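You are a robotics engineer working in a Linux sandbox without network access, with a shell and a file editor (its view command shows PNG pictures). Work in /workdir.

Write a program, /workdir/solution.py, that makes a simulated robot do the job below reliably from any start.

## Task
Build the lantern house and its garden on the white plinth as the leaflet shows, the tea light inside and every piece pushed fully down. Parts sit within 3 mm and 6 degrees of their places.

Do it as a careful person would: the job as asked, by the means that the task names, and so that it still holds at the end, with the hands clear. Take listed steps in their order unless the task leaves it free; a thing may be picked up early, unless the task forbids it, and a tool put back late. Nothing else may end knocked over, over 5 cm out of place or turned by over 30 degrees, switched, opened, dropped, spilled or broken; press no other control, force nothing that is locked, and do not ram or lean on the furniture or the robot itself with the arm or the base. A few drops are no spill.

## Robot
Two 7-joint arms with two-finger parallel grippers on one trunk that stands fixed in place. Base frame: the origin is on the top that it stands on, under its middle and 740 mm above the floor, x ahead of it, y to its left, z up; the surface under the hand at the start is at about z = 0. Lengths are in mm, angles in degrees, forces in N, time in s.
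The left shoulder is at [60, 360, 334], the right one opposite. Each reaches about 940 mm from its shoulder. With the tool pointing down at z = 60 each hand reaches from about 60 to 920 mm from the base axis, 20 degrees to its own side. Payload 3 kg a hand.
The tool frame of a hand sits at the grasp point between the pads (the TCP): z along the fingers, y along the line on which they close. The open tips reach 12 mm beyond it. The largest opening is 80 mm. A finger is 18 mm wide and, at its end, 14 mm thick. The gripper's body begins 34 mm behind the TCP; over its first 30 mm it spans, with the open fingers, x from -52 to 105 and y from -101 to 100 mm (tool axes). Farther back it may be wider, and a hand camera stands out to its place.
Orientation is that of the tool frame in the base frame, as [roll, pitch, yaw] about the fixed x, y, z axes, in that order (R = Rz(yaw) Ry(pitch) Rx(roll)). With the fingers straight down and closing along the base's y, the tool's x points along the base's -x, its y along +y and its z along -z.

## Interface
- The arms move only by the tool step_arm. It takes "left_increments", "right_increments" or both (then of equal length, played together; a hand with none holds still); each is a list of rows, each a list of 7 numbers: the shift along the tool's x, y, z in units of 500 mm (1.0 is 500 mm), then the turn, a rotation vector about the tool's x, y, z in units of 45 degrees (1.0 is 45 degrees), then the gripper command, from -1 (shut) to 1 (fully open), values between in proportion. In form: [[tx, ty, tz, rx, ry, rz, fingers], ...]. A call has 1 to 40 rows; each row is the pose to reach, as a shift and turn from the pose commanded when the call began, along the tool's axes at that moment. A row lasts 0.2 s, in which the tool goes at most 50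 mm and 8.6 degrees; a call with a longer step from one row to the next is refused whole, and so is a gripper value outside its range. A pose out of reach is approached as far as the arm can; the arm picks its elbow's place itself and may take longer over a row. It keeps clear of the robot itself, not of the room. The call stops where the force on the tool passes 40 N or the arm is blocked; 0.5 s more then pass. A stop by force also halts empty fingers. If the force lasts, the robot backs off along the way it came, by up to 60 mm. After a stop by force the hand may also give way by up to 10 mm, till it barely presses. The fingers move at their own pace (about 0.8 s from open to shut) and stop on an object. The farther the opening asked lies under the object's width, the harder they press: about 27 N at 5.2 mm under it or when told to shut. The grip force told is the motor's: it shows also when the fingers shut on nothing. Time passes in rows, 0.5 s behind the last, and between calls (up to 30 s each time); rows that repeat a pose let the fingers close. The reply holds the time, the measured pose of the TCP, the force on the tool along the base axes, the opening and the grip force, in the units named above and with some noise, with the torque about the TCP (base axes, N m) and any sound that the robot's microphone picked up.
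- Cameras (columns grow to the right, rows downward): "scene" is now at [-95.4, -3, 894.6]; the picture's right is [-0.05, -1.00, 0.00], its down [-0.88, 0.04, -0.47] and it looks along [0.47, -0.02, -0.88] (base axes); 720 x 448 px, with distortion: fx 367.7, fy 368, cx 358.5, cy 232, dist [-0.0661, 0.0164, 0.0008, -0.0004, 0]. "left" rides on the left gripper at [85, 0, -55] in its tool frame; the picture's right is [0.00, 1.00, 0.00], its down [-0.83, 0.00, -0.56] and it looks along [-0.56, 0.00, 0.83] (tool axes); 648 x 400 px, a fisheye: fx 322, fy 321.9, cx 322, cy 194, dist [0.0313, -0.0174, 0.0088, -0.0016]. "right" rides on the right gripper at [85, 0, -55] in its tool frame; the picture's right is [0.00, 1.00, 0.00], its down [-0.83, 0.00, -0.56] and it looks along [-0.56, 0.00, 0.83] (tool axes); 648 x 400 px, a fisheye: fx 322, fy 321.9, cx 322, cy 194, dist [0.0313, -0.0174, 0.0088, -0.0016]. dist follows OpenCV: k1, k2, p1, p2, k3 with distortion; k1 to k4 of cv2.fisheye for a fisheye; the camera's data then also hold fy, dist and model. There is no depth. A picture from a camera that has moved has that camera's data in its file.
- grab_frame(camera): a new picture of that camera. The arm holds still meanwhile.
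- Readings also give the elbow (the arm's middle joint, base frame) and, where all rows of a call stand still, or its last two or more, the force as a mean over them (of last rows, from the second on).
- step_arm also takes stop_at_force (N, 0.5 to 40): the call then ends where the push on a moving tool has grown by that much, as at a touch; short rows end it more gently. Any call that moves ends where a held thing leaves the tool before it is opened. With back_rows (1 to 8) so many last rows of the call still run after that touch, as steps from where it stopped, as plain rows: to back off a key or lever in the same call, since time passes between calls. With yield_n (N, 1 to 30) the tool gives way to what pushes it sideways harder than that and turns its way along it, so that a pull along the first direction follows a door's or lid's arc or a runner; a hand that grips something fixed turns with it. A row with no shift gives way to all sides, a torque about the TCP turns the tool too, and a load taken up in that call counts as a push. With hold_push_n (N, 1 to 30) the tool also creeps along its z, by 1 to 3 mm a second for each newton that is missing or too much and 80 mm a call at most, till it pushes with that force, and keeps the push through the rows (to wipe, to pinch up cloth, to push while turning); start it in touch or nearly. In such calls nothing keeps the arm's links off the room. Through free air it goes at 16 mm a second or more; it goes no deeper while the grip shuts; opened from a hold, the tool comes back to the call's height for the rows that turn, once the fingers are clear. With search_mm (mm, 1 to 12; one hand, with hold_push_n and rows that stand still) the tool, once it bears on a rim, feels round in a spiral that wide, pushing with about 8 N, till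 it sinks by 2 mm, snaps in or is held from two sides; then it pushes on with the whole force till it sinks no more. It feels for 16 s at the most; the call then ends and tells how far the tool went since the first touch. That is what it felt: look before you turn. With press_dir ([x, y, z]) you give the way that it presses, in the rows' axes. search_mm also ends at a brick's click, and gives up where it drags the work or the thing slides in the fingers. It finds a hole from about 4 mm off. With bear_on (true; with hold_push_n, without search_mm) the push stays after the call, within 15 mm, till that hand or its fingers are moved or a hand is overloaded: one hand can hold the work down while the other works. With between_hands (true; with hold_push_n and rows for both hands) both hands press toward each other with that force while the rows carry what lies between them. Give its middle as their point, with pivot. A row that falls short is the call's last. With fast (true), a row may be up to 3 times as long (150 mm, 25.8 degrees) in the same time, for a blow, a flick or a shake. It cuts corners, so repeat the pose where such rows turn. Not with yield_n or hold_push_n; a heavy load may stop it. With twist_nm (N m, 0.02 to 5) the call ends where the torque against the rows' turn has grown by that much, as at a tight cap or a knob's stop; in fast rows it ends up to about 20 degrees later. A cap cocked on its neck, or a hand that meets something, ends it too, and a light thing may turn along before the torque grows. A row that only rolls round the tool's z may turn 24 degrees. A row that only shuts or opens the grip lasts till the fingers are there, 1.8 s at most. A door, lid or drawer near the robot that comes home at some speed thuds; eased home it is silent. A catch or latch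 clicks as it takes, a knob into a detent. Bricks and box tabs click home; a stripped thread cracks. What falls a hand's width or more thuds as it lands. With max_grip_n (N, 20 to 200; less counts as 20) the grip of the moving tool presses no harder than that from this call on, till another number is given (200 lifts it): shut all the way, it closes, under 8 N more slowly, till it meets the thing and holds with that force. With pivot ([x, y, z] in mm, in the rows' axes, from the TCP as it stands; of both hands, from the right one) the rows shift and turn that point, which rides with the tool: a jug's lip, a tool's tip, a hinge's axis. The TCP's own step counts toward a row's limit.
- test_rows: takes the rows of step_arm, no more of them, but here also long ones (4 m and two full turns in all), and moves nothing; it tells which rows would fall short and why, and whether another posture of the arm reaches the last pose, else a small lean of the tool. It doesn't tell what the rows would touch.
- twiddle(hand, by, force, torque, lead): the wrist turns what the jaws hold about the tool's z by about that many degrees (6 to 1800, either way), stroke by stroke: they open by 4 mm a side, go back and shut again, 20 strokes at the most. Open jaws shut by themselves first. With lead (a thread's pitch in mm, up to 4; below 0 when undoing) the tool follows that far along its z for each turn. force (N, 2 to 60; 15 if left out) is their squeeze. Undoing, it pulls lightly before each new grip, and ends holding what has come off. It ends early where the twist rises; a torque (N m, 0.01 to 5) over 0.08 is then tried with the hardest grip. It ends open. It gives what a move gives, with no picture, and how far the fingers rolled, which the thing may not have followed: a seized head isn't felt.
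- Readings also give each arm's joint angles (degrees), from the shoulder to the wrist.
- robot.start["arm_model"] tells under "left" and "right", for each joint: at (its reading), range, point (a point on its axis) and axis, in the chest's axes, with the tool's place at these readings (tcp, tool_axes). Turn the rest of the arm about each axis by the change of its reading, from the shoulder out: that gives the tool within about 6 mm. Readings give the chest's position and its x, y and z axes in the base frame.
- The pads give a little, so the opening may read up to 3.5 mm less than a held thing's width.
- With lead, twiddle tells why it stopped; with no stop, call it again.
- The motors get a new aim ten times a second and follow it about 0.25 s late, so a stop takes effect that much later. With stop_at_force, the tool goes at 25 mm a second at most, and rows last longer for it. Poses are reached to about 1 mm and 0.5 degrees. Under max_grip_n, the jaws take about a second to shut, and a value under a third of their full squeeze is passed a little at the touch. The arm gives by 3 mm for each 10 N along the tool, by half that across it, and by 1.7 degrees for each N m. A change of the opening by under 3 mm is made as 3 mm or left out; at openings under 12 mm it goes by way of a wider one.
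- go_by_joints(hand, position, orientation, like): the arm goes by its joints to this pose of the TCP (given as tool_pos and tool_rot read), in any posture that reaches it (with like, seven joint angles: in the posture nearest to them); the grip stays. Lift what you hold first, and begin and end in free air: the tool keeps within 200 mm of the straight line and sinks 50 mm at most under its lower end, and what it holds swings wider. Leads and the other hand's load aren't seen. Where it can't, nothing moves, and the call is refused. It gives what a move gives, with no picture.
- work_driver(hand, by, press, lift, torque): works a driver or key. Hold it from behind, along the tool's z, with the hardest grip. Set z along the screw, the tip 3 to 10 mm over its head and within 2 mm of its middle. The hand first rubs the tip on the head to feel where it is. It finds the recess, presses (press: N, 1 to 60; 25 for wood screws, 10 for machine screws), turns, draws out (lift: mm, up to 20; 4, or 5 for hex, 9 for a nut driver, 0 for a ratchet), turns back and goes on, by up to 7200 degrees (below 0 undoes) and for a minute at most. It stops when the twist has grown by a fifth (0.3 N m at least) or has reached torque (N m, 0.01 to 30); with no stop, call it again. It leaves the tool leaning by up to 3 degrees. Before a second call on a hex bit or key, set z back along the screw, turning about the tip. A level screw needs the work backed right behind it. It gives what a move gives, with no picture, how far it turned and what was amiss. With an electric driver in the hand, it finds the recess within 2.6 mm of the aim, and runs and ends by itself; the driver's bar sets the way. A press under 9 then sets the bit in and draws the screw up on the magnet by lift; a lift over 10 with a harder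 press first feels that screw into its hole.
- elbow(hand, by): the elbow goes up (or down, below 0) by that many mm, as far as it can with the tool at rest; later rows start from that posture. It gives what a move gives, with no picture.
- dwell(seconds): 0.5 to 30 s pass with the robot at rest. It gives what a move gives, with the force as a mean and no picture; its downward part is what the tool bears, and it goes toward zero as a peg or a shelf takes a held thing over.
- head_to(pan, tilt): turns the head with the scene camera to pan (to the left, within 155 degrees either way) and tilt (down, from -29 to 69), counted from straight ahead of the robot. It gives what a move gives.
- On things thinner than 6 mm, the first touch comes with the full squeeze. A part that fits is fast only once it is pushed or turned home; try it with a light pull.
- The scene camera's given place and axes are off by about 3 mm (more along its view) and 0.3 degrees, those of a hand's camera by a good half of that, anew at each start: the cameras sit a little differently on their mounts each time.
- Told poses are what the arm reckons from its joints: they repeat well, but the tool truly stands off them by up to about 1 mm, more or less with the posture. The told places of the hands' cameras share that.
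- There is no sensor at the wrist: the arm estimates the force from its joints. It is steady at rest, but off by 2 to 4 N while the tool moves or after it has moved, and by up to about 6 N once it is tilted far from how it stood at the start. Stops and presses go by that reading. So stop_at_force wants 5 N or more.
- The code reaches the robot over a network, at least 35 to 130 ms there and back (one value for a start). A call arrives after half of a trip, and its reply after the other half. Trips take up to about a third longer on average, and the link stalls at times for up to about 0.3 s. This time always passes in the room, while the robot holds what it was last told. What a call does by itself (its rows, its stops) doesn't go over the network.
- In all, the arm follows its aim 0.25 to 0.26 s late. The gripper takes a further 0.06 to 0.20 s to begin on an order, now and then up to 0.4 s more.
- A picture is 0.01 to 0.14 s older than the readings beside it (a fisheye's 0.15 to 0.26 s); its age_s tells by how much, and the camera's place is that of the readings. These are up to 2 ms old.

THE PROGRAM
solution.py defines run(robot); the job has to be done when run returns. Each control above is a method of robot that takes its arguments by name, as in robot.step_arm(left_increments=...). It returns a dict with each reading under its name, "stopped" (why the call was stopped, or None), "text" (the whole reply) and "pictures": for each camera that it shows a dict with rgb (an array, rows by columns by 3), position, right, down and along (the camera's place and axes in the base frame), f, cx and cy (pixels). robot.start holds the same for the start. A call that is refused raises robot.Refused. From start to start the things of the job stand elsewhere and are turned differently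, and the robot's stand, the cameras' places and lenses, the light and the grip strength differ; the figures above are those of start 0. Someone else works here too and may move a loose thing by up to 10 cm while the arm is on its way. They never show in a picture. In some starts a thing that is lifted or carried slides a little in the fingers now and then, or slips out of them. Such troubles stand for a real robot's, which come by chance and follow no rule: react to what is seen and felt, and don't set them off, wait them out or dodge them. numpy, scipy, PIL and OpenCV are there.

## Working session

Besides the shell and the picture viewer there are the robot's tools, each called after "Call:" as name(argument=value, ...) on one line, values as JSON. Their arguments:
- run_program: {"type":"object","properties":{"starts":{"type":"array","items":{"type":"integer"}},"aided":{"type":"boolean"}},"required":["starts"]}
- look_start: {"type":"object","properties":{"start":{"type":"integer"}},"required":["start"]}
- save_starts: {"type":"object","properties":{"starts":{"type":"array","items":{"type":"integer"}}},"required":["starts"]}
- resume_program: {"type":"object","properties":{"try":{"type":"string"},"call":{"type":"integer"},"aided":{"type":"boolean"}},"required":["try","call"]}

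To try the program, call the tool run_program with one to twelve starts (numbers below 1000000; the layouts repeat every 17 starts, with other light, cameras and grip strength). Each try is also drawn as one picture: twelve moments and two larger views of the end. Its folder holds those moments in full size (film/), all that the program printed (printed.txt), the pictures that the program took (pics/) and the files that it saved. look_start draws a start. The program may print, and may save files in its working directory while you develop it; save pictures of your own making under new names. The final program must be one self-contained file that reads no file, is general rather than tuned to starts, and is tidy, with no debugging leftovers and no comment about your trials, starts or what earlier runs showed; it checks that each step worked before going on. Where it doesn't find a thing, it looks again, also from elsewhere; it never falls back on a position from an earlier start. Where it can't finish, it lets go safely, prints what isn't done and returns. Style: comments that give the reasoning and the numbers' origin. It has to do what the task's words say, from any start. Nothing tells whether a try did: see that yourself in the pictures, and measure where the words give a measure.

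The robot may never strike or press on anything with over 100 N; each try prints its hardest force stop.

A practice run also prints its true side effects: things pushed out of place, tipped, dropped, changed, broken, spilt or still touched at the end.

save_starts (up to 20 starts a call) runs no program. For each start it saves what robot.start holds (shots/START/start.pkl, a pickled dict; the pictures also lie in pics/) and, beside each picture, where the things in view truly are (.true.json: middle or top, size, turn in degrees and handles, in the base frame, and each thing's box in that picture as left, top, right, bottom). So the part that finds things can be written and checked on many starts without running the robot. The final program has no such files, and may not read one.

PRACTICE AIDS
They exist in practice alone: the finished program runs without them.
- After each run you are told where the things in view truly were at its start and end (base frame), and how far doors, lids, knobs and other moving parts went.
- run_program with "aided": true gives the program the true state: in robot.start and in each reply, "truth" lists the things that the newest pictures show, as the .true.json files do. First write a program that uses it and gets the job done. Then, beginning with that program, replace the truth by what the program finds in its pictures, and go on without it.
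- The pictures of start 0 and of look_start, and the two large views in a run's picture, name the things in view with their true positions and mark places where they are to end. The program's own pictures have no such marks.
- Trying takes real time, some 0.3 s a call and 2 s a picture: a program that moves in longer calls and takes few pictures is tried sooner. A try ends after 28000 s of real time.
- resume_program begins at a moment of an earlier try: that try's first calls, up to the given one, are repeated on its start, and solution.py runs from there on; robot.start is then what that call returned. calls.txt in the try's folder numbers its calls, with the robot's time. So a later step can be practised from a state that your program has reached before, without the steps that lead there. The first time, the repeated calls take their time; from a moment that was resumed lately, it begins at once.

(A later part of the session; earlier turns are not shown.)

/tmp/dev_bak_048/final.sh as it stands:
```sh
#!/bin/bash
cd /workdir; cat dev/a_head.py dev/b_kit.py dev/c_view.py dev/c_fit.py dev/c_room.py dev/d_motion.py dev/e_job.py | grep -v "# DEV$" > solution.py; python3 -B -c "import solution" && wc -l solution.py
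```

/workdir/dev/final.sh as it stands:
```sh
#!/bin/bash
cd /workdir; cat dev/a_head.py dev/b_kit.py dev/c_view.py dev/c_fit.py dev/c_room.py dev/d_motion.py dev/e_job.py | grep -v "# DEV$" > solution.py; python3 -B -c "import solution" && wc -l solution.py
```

Call:
resume_program(try="049_start1035", call=345)

```text
start 1035: the program ran to its end; ended at 674 s after 1 calls; force stops 0; side effects: none; picture: runs/057_start1035/film.png
truly, at the start (base frame, mm): house plinth middle [296.0, 82.0, 11.0], turned -88.0 degrees; door gable middle [390.0, 345.0, 62.0], turned -90.0 degrees; window gable middle [455.0, 345.0, 62.0], turned -90.0 degrees; side wall middle [260.0, 345.0, 36.0], turned -90.0 degrees; dark fir half middle [325.0, 475.0, 47.0], turned -90.0 degrees; pale fir half middle [390.0, -285.0, 48.0], turned -90.0 degrees; picket fence middle [260.0, -285.0, 28.0], turned -90.0 degrees; side wall middle [325.0, 345.0, 36.0], turned -90.0 degrees; dark fir half middle [390.0, 475.0, 47.0], turned -90.0 degrees; pale fir half middle [450.0, -285.0, 48.0], turned -90.0 degrees; picket fence middle [320.0, -285.0, 28.0], turned -90.0 degrees; house roof middle [390.0, -160.0, 41.0], turned -90.0 degrees; brick chimney middle [274.0, -198.0, 30.0], turned -114.0 degrees; wooden snowman middle [255.0, -120.0, 43.0], turned -90.0 degrees; house leaflet middle [580.0, 95.0, 133.0], turned -90.0 degrees; parts board middle [330.0, 400.0, 10.0], turned -90.0 degrees
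truly, at the end (base frame, mm): house plinth middle [296.0, 82.0, 11.0], turned -88.0 degrees; door gable middle [283.0, 81.0, 60.0], turned -88.0 degrees; window gable middle [354.0, 85.0, 60.0], turned -88.0 degrees; side wall middle [320.0, 43.0, 46.0], turned -178.0 degrees; dark fir half middle [325.0, 475.0, 47.0], turned -90.0 degrees; pale fir half middle [390.0, -285.0, 48.0], turned -90.0 degrees; picket fence middle [260.0, -285.0, 28.0], turned -90.0 degrees; side wall middle [317.0, 123.0, 46.0], turned -178.0 degrees; dark fir half middle [390.0, 475.0, 47.0], turned -90.0 degrees; pale fir half middle [450.0, -285.0, 48.0], turned -90.0 degrees; picket fence middle [320.0, -285.0, 28.0], turned -90.0 degrees; house roof middle [319.0, 83.0, 103.0], turned -87.0 degrees; brick chimney middle [274.0, -198.0, 30.0], turned -114.0 degrees; wooden snowman middle [255.0, -120.0, 43.0], turned -90.0 degrees; parts board middle [330.0, 400.0, 10.0], turned -90.0 degrees
['time: 672.8', 'left_tool_pos: [379.6, 469.9, 400.0]', 'left_tool_rot: [-179.9, 0.2, -165.2]', 'left_contact_force: [2.1, -0.4, 0.3]', 'left_width: 13.0', 'left_finger_force: 0.1', 'left_joint angles: [-9.5, -41.0, -7.7, 145.7, -5.1, 74.9, 0.8]', 'right_tool_pos: [379.7, -469.9, 399.8]', 'right_tool_rot: [179.9, 0.2, 165.2]', 'right_contact_force: [0.0, -0.1, -0.4]', 'right_width: 13.3', 'right_finger_force: 0.2', 'right_joint angles: [-9.7, -40.9, -7.5, 145.7, -5.0, 74.9, 0.7]']
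['time: 673.9']
```

Call:
resume_program(try="049_start1035", call=563)

```text
start 1035: the program ran to its end; ended at 1074 s after 1 calls; force stops 0; side effects: lh fence0 is still touched; picture: runs/058_start1035/film.png
truly, at the start (base frame, mm): house plinth middle [296.0, 82.0, 11.0], turned -88.0 degrees; door gable middle [390.0, 345.0, 62.0], turned -90.0 degrees; window gable middle [455.0, 345.0, 62.0], turned -90.0 degrees; side wall middle [260.0, 345.0, 36.0], turned -90.0 degrees; dark fir half middle [325.0, 475.0, 47.0], turned -90.0 degrees; pale fir half middle [390.0, -285.0, 48.0], turned -90.0 degrees; picket fence middle [260.0, -285.0, 28.0], turned -90.0 degrees; side wall middle [325.0, 345.0, 36.0], turned -90.0 degrees; dark fir half middle [390.0, 475.0, 47.0], turned -90.0 degrees; pale fir half middle [450.0, -285.0, 48.0], turned -90.0 degrees; picket fence middle [320.0, -285.0, 28.0], turned -90.0 degrees; house roof middle [390.0, -160.0, 41.0], turned -90.0 degrees; brick chimney middle [274.0, -198.0, 30.0], turned -114.0 degrees; wooden snowman middle [255.0, -120.0, 43.0], turned -90.0 degrees; house leaflet middle [580.0, 95.0, 133.0], turned -90.0 degrees; parts board middle [330.0, 400.0, 10.0], turned -90.0 degrees
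truly, at the end (base frame, mm): house plinth middle [296.0, 84.0, 11.0], turned -88.0 degrees; door gable middle [283.0, 83.0, 60.0], turned -88.0 degrees; window gable middle [354.0, 86.0, 60.0], turned -88.0 degrees; side wall middle [320.0, 45.0, 46.0], turned -178.0 degrees; dark fir half middle [341.0, -16.0, 45.0], turned 93.0 degrees; pale fir half middle [341.0, -16.0, 58.0], turned 3.0 degrees; picket fence middle [231.0, 33.0, 26.0], turned 93.0 degrees; side wall middle [317.0, 125.0, 46.0], turned -178.0 degrees; dark fir half middle [332.0, 187.0, 45.0], turned -88.0 degrees; pale fir half middle [332.0, 188.0, 58.0], turned -177.0 degrees; picket fence middle [320.0, -285.0, 28.0], turned -90.0 degrees; house roof middle [318.0, 85.0, 103.0], turned -88.0 degrees; brick chimney middle [318.0, 85.0, 134.0], turned -88.0 degrees; wooden snowman middle [255.0, -120.0, 43.0], turned -90.0 degrees; parts board middle [330.0, -210.0, 10.0], turned -90.0 degrees; house leaflet middle [580.0, 95.0, 133.0], turned -90.0 degrees
['time: 1072.5', 'left_tool_pos: [233.1, 10.4, 46.5]', 'left_tool_rot: [180.0, 6.0, -87.4]', 'left_contact_force: [0.2, 2.1, 13.3]', 'left_width: 3.4', 'left_finger_force: 32.8', 'left_joint angles: [-8.1, 36.6, 61.1, 147.3, -65.5, 39.2, -157.2]', 'right_tool_pos: [359.1, -77.2, 176.5]', 'right_tool_rot: [179.8, 35.9, -40.4]', 'right_contact_force: [4.3, -2.2, 1.4]', 'right_width: 40.6', 'right_finger_force: 0.2', 'right_joint angles: [30.4, -0.2, 1.5, 145.2, 42.3, 56.0, -138.6]', "left joints allow a turn about the tool's z of: [50.0, -360.0]"]
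['time: 1073.7']
```

Call:
resume_program(try="049_start1035", call=616)

```text
start 1035: the program ran to its end; ended at 1177 s after 1 calls; force stops 0; side effects: lh fence1 is still touched; picture: runs/059_start1035/film.png
truly, at the start (base frame, mm): house plinth middle [296.0, 82.0, 11.0], turned -88.0 degrees; door gable middle [390.0, 345.0, 62.0], turned -90.0 degrees; window gable middle [455.0, 345.0, 62.0], turned -90.0 degrees; side wall middle [260.0, 345.0, 36.0], turned -90.0 degrees; dark fir half middle [325.0, 475.0, 47.0], turned -90.0 degrees; pale fir half middle [390.0, -285.0, 48.0], turned -90.0 degrees; picket fence middle [260.0, -285.0, 28.0], turned -90.0 degrees; side wall middle [325.0, 345.0, 36.0], turned -90.0 degrees; dark fir half middle [390.0, 475.0, 47.0], turned -90.0 degrees; pale fir half middle [450.0, -285.0, 48.0], turned -90.0 degrees; picket fence middle [320.0, -285.0, 28.0], turned -90.0 degrees; house roof middle [390.0, -160.0, 41.0], turned -90.0 degrees; brick chimney middle [274.0, -198.0, 30.0], turned -114.0 degrees; wooden snowman middle [255.0, -120.0, 43.0], turned -90.0 degrees; house leaflet middle [580.0, 95.0, 133.0], turned -90.0 degrees; parts board middle [330.0, 400.0, 10.0], turned -90.0 degrees
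truly, at the end (base frame, mm): house plinth middle [296.0, 84.0, 11.0], turned -88.0 degrees; door gable middle [283.0, 83.0, 60.0], turned -88.0 degrees; window gable middle [354.0, 86.0, 60.0], turned -88.0 degrees; side wall middle [320.0, 45.0, 46.0], turned -178.0 degrees; dark fir half middle [341.0, -16.0, 45.0], turned 93.0 degrees; pale fir half middle [341.0, -16.0, 58.0], turned 3.0 degrees; picket fence middle [231.0, 33.0, 26.0], turned 93.0 degrees; dark fir half middle [332.0, 187.0, 45.0], turned -88.0 degrees; pale fir half middle [332.0, 188.0, 58.0], turned -177.0 degrees; picket fence middle [312.0, 21.0, 344.0], turned 168.0 degrees; house roof middle [319.0, 85.0, 103.0], turned -88.0 degrees; brick chimney middle [318.0, 85.0, 134.0], turned -88.0 degrees; wooden snowman middle [255.0, -120.0, 43.0], turned -90.0 degrees; house leaflet middle [580.0, 95.0, 133.0], turned -90.0 degrees; parts board middle [329.0, 400.0, 10.0], turned -90.0 degrees; parts board middle [330.0, -210.0, 10.0], turned -90.0 degrees
['time: 1175.5', 'left_tool_pos: [380.0, 470.3, 400.5]', 'left_tool_rot: [-179.9, 0.0, -164.9]', 'left_contact_force: [-0.1, 0.8, 3.3]', 'left_width: 38.8', 'left_finger_force: 0.1', 'left_joint angles: [-10.0, -40.7, -7.3, 145.4, -4.8, 75.1, 0.8]', 'right_tool_pos: [330.8, -0.4, 361.2]', 'right_tool_rot: [134.8, -4.0, 172.1]', 'right_contact_force: [3.2, -0.2, -0.1]', 'right_width: 3.1', 'right_finger_force: 32.4', 'right_joint angles: [48.5, -30.7, 1.8, 155.1, 59.9, 29.8, 13.0]']
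['time: 1176.7']
```

Call:
resume_program(try="049_start1035", call=693)

```text
start 1035: the program ran to its end; ended at 1323 s after 1 calls; force stops 0; side effects: none; picture: runs/060_start1035/film.png
truly, at the start (base frame, mm): house plinth middle [296.0, 82.0, 11.0], turned -88.0 degrees; door gable middle [390.0, 345.0, 62.0], turned -90.0 degrees; window gable middle [455.0, 345.0, 62.0], turned -90.0 degrees; side wall middle [260.0, 345.0, 36.0], turned -90.0 degrees; dark fir half middle [325.0, 475.0, 47.0], turned -90.0 degrees; pale fir half middle [390.0, -285.0, 48.0], turned -90.0 degrees; picket fence middle [260.0, -285.0, 28.0], turned -90.0 degrees; side wall middle [325.0, 345.0, 36.0], turned -90.0 degrees; dark fir half middle [390.0, 475.0, 47.0], turned -90.0 degrees; pale fir half middle [450.0, -285.0, 48.0], turned -90.0 degrees; picket fence middle [320.0, -285.0, 28.0], turned -90.0 degrees; house roof middle [390.0, -160.0, 41.0], turned -90.0 degrees; brick chimney middle [274.0, -198.0, 30.0], turned -114.0 degrees; wooden snowman middle [255.0, -120.0, 43.0], turned -90.0 degrees; house leaflet middle [580.0, 95.0, 133.0], turned -90.0 degrees; parts board middle [330.0, 400.0, 10.0], turned -90.0 degrees
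truly, at the end (base frame, mm): house plinth middle [296.0, 84.0, 11.0], turned -88.0 degrees; door gable middle [283.0, 83.0, 60.0], turned -88.0 degrees; window gable middle [354.0, 86.0, 60.0], turned -88.0 degrees; side wall middle [320.0, 45.0, 46.0], turned -178.0 degrees; dark fir half middle [341.0, -16.0, 45.0], turned 93.0 degrees; pale fir half middle [341.0, -16.0, 58.0], turned 3.0 degrees; picket fence middle [231.0, 33.0, 26.0], turned 93.0 degrees; dark fir half middle [332.0, 187.0, 45.0], turned -88.0 degrees; pale fir half middle [332.0, 188.0, 58.0], turned -177.0 degrees; picket fence middle [227.0, 129.0, 26.0], turned -87.0 degrees; house roof middle [318.0, 85.0, 103.0], turned -88.0 degrees; brick chimney middle [318.0, 85.0, 134.0], turned -88.0 degrees; wooden snowman middle [266.0, -23.0, 42.0], turned -88.0 degrees; parts board middle [329.0, 400.0, 10.0], turned -90.0 degrees
['time: 1322.1', 'left_tool_pos: [380.3, 470.1, 400.3]', 'left_tool_rot: [-179.9, 0.1, -164.8]', 'left_contact_force: [2.8, -1.5, 1.4]', 'left_width: 22.6', 'left_finger_force: 0.1', 'left_joint angles: [-9.7, -40.8, -7.5, 145.5, -5.0, 74.9, 1.1]', 'right_tool_pos: [379.7, -470.0, 400.1]', 'right_tool_rot: [179.9, 0.1, 165.0]', 'right_contact_force: [1.1, 0.0, 0.5]', 'right_width: 13.0', 'right_finger_force: 0.2', 'right_joint angles: [-9.9, -40.8, -7.3, 145.6, -4.9, 75.0, 0.7]']
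['time: 1323.2']
```

```bash
cd /workdir; bash dev/final.sh; python3 - <<'E'
L=[l.split() for l in open('runs/049_start1035/calls.txt')]
prev=0;cur=[];one=[];J=[]
for l in L:
    n,t,c=int(l[0]),float(l[1]),l[3]; dt=t-prev; prev=t
    if c=='step_arm': cur.append((n,dt))
    else:
        if 4<len(cur)<7: print(cur[0][0],' '.join(f'{d:.1f}' for _,d in cur[1:]))
        elif len(cur)==1: one.append(f'{cur[0][0]}:{cur[0][1]:.1f}')
        cur=[]
print(*one)
E
grep -h -B1 -A1 "passed its limit" runs/0[3-5]*/log.txt | cut -c1-150 | head -40; grep -c "passed its limit" runs/0[3-5]*/log.txt | grep -v ":0"
```

```text
2299 solution.py
89 2.3 1.7 1.7 1.1
135 2.0 1.1 1.5 1.1
171 2.1 1.1 1.4 1.2
209 2.2 1.3 1.7 1.1
222 2.2 1.1 1.0 1.9 1.4
237 2.2 1.3 1.2 1.9 1.4
277 2.0 1.2 1.5 1.1
321 2.1 1.2 1.7 1.1
361 2.0 1.3 1.6 1.1
395 2.3 1.3 1.7 1.0
433 2.2 1.3 1.6 1.1
472 2.3 1.2 1.5 1.1
508 2.2 1.6 1.5 1.0
547 2.3 1.0 1.5 1.0
584 2.1 1.2 1.5 1.0
596 2.1 1.8 1.2 1.9 1.5
610 2.0 1.3 1.0 1.9 1.5
657 2.3 1.4 1.5 1.1
83:31.1 86:1.0 98:0.9 129:1.6 132:1.8 142:1.0 159:1.1 166:2.0 168:1.1 177:1.1 194:1.1 202:1.0 206:0.8 216:1.2 218:1.5 230:1.0 233:1.4 245:1.0 262:1.1 270:1.1 274:0.9 284:1.0 301:1.0 315:1.1 318:1.6 328:0.8 355:1.3 358:0.9 367:0.9 390:8.1 392:1.0 403:1.3 420:1.0 428:7.5 430:1.1 439:1.3 458:1.0 466:1.3 469:0.9 478:0.9 495:1.0 503:3.2 505:0.9 515:0.8 532:1.1 541:1.1 544:1.7 554:1.3 571:1.0 579:9.8 581:0.9 590:1.2 592:1.5 604:1.0 606:1.4 618:1.2 635:1.0 651:1.1 654:1.5 663:1.1
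      #179 {'stop_a': 6} [ 0.1  0.  -0.8  0.  -0.1  0.2] f [-1.8  0.4 -0.2] t 342.7
    #180 step_arm ['stopped in row 3 (right hand): the force on the tool passed its limit at 74 N (the readings are from after the']
      #180 {'hold_p': 12} [ 0.5 -0.8  0.4 -0.7 -0.2  0.2] f [-1.6 -2.5 -0.2] t 344.1
--
  locate tea light [34, 37, 45] True [s0.93 c0.83 g0.71 e0.91] [198.4 242.1  18.6] yaw -2 lean 1 TRUE d [ 0.4  0.1 -0.4] tilt 0 [6.3] 0.2s
    #47 step_arm ['stopped in row 8 (right hand): the force on the tool passed its limit at 40 N (the readings are from after the']
  #48 take w 35.8 [s0.93 c0.79 g0.70 e0.88]
--
      #438 {} [ 1.4 -0.3  1.4 -0.  -0.   0.1] f [ 6.4  1.4 12.6] t 824.0
    #439 step_arm ['stopped in row 2 (left hand): the force on the tool passed its limit at 40 N (the readings are from after the ']
      #439 {} [ 1.3 -0.7  1.8  0.  -0.   0.2] f [1.1 0.1 2.4] t 825.0
--
  locate dark fir half [116, 119] True [s0.99 c0.92 g0.90 e0.93] [263.8   5.5  21.4] yaw 7 lean 107 TRUE d [-0.6  0.4  0.6] tilt 107 [6.9] 0.1s
    #123 step_arm ['stopped in row 3 (left hand): the force on the tool passed its limit at 53 N (the readings are from after the ']
Traceback (most recent call last):
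--
    raise Trouble(f"the {self.name} arm did not arrive ({stopped or 'out of reach'})")
<run_path>.Trouble: the left arm did not arrive (stopped in row 3 (left hand): the force on the tool passed its limit at 53 N (the readings are from a
--
  locate dark fir half [117, 122] True [s0.98 c0.86 g0.83 e0.83] [213.1  94.8   2.1] yaw -179 lean 90 TRUE d [0.1 0.3 0.1] tilt 90 [6.4] 0.1s
    #128 step_arm ['stopped in row 5 (left hand): the force on the tool passed its limit at 40 N (the readings are from after the ']
    #129 step_arm ['stopped in row 10 (left hand): the force on the tool passed its limit at 40 N (the readings are from after the']
RES 0 139 [-2. 14.] [-1.1 36.   0.8] [-0.5 -0.2 -0.6] 0.3 stopped in row 10 (left hand): the force on the tool passed its limit at 40 N (the readings 
OFF left [ -5.4  13.   43.5 167.5 -71.4   9.6 -29.9] [  56.7   -0.5   -1.3  157.6    5.5   34.4 -169.5] [  39.9   -0.5   15.6  157.6    5.6   34.4 -16
--
  locate dark fir half [134, 137] True [s0.98 c0.89 g0.87 e0.91] [211.7 108.7   1.3] yaw -179 lean 90 TRUE d [ 0.7  0.2 -0.7] tilt 90 [6.9] 0.1s
    #143 step_arm ['stopped in row 7 (left hand): the force on the tool passed its limit at 40 N (the readings are from after the ']
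RES -17 90 [ 1. -7.] [ -0.3 -15.8   0.9] [-0.4  0.2  1.2] 1.0 stopped in row 7 (left hand): the force on the tool passed its limit at 40 N (the readin
OFF left [ 96.2  12.4 -23.  157.6 119.8  10.7 -44.6] [  54.     0.5    1.8  156.4    5.7   34.6 -169.2] [  60.2    0.6   -4.4  156.2    5.8   35.  -16
--
  locate dark fir half [181, 186] True [s0.98 c0.88 g0.86 e0.82] [212.5 101.2   1.9] yaw -178 lean 90 TRUE d [ 0.5  0.7 -0.1] tilt 90 [6.5] 0.1s
    #193 step_arm ['stopped in row 5 (left hand): the force on the tool passed its limit at 40 N (the readings are from after the ']
RES -8 135 [ 1. -8.] [ -0.4 -12.3   0.5] [-0.1 -1.4  1. ] 0.6 stopped in row 5 (left hand): the force on the tool passed its limit at 40 N (the readin
done
--
  #93 shove 19.8 ('left', array([208.3,  71.8,  20.3]), array([202.4,   4.1,  20.3])) 5.1s
    #99 step_arm ['stopped in row 5 (left hand): the force on the tool passed its limit at 40 N (the readings are from after the ']
  locate* dark fir half [105, 109] True [s0.98 c0.88 g0.86 e0.84] [214.9  87.1   1.6] yaw -180 lean 90 TRUE d [ 0.9  0.6 -0.4] tilt 90 [6.6 6.6 6.6] 1
runs/031_start44/log.txt:1
runs/031_start45/log.txt:1
runs/032_start66/log.txt:1
runs/044_start0/log.txt:2
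runs/045_start0/log.txt:7
runs/047_start0/log.txt:1
```

```bash
cd /workdir; cat > solution.py <<'E'
def run(robot):
    print([l for l in robot.start["text"].split("\n") if not l.startswith(("chest", "head")) and "elbow" not in l and "joint" not in l])
E
```

```text
(no output)
```

Call:
resume_program(try="049_start1035", call=598)

```text
start 1035: the program ran to its end; ended at 1146 s after 0 calls; force stops 0; side effects: lh fence1 is still touched; picture: runs/061_start1035/film.png
truly, at the start (base frame, mm): house plinth middle [296.0, 82.0, 11.0], turned -88.0 degrees; door gable middle [390.0, 345.0, 62.0], turned -90.0 degrees; window gable middle [455.0, 345.0, 62.0], turned -90.0 degrees; side wall middle [260.0, 345.0, 36.0], turned -90.0 degrees; dark fir half middle [325.0, 475.0, 47.0], turned -90.0 degrees; pale fir half middle [390.0, -285.0, 48.0], turned -90.0 degrees; picket fence middle [260.0, -285.0, 28.0], turned -90.0 degrees; side wall middle [325.0, 345.0, 36.0], turned -90.0 degrees; dark fir half middle [390.0, 475.0, 47.0], turned -90.0 degrees; pale fir half middle [450.0, -285.0, 48.0], turned -90.0 degrees; picket fence middle [320.0, -285.0, 28.0], turned -90.0 degrees; house roof middle [390.0, -160.0, 41.0], turned -90.0 degrees; brick chimney middle [274.0, -198.0, 30.0], turned -114.0 degrees; wooden snowman middle [255.0, -120.0, 43.0], turned -90.0 degrees; house leaflet middle [580.0, 95.0, 133.0], turned -90.0 degrees; parts board middle [330.0, 400.0, 10.0], turned -90.0 degrees
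truly, at the end (base frame, mm): house plinth middle [296.0, 84.0, 11.0], turned -88.0 degrees; door gable middle [283.0, 83.0, 60.0], turned -88.0 degrees; window gable middle [354.0, 86.0, 60.0], turned -88.0 degrees; side wall middle [320.0, 45.0, 46.0], turned -178.0 degrees; dark fir half middle [341.0, -16.0, 45.0], turned 93.0 degrees; pale fir half middle [341.0, -16.0, 58.0], turned 3.0 degrees; picket fence middle [231.0, 33.0, 26.0], turned 93.0 degrees; dark fir half middle [332.0, 187.0, 45.0], turned -88.0 degrees; pale fir half middle [332.0, 188.0, 58.0], turned -177.0 degrees; picket fence middle [310.0, 24.0, 219.0], turned 146.0 degrees; house roof middle [319.0, 85.0, 103.0], turned -88.0 degrees; brick chimney middle [318.0, 85.0, 134.0], turned -88.0 degrees; wooden snowman middle [255.0, -120.0, 43.0], turned -90.0 degrees; house leaflet middle [580.0, 95.0, 133.0], turned -90.0 degrees; parts board middle [330.0, -210.0, 10.0], turned -90.0 degrees; parts board middle [329.0, 400.0, 10.0], turned -90.0 degrees
['time: 1146.1', 'left_tool_pos: [320.2, 42.0, 212.2]', 'left_tool_rot: [-159.8, 45.9, 70.8]', 'left_contact_force: [3.2, 0.5, 2.1]', 'left_mean force: [3.27, 0.37, 2.31]', 'left_wrist_torque: [0.01, -0.3, -0.08]', 'left_width: 28.8', 'left_finger_force: 33.4', 'right_tool_pos: [320.0, -0.2, 229.9]', 'right_tool_rot: [134.9, -23.6, 155.3]', 'right_contact_force: [3.4, -1.8, 0.8]', 'right_mean force: [3.44, -1.87, 0.82]', 'right_wrist_torque: [0.09, 0.2, 0.14]', 'right_width: 3.1', 'right_finger_force: 32.7']
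```

```bash
cd /workdir; bash dev/final.sh; md5sum solution.py; cp solution.py /tmp/final_v2.py; rm -rf /tmp/dev_bak_v2; cp -r dev /tmp/dev_bak_v2; awk 'length>120' solution.py | wc -l; grep -n "DEV\|open(\|pickle\|truth\|print(" solution.py; diff /tmp/final_v1.py solution.py | grep '^>'
```

```text
2299 solution.py
6b36e4923172ed8f1f5f285c517e9fe2  solution.py
0
2000:                print(f"Trying again, as {trouble}.")
2299:    print(report)
>     bins = np.linspace(-1.005, 1.005, 202)
>     # A camera that is set for the wrong kind of light shifts all tints by about 0.3, so shifts up to 0.5 are tried.
>         row, column = (100 + round(100 * tint) for tint in COLOURS[material][:2])
>         votes = votes + counts[row - 50:row + 51, column - 50:column + 51]
>     red, blue = (np.array(np.unravel_index(votes.argmax(), votes.shape)) - 50) / 100
>         self.gains, self.tuned = white_balance(picture["rgb"][self.lit]), False
> 
>     def tune(self, picture):
>         """Checks the gains on a view of the kit; with little else in sight, a shaded wall can pass for the table."""
>         pixels = picture["rgb"][self.lit]
>         gains, level = white_balance(pixels), np.median(pixels)
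>         if np.ptp(np.log(gains / self.gains)) > 0.12:  # half the way from neutral to the table's tint
>             self.gains = gains
>         # The materials' grey levels hold for pictures with a median of 105 to 145.
>         self.gains, self.tuned = self.gains * np.float32(np.clip(level, 105, 145) / level), True
>         """The table is the oblong round the large blue areas, less the robot's stands."""
>     def find_wall(self):
>         """The wall is at the table's far edge. Colour can mislead, so the back of the leaflet's stand bounds it."""
>         back = apply(self.leaflet.pose, LEAFLET_FOOT.corners)[:, 0].max()
>         self.wall = np.clip(GROUND[self.table.sum(1) * CELL > 600, 0, 0].max(initial=0), back, back + 25)
> 
>         verdict = self.locate(thing, views, anywhere)
>         # The house and the hands can hide most of the plinth, but an eighth of it still shows edges enough.
>         found = verdict.good or (thing is self.plinth and verdict.seen > 0.12 and verdict.edges > 0.75)
>             if not self.cameras[name].tuned:
>                 self.cameras[name].tune(picture)
>         # Until the wall has been found, the hands go no farther ahead than their bodies reached at first.
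>         room.wall = max(self.robot.start[arm.name + "_tool_pos"][0] for arm in self.arms) + 52
>         room.find_wall()
```

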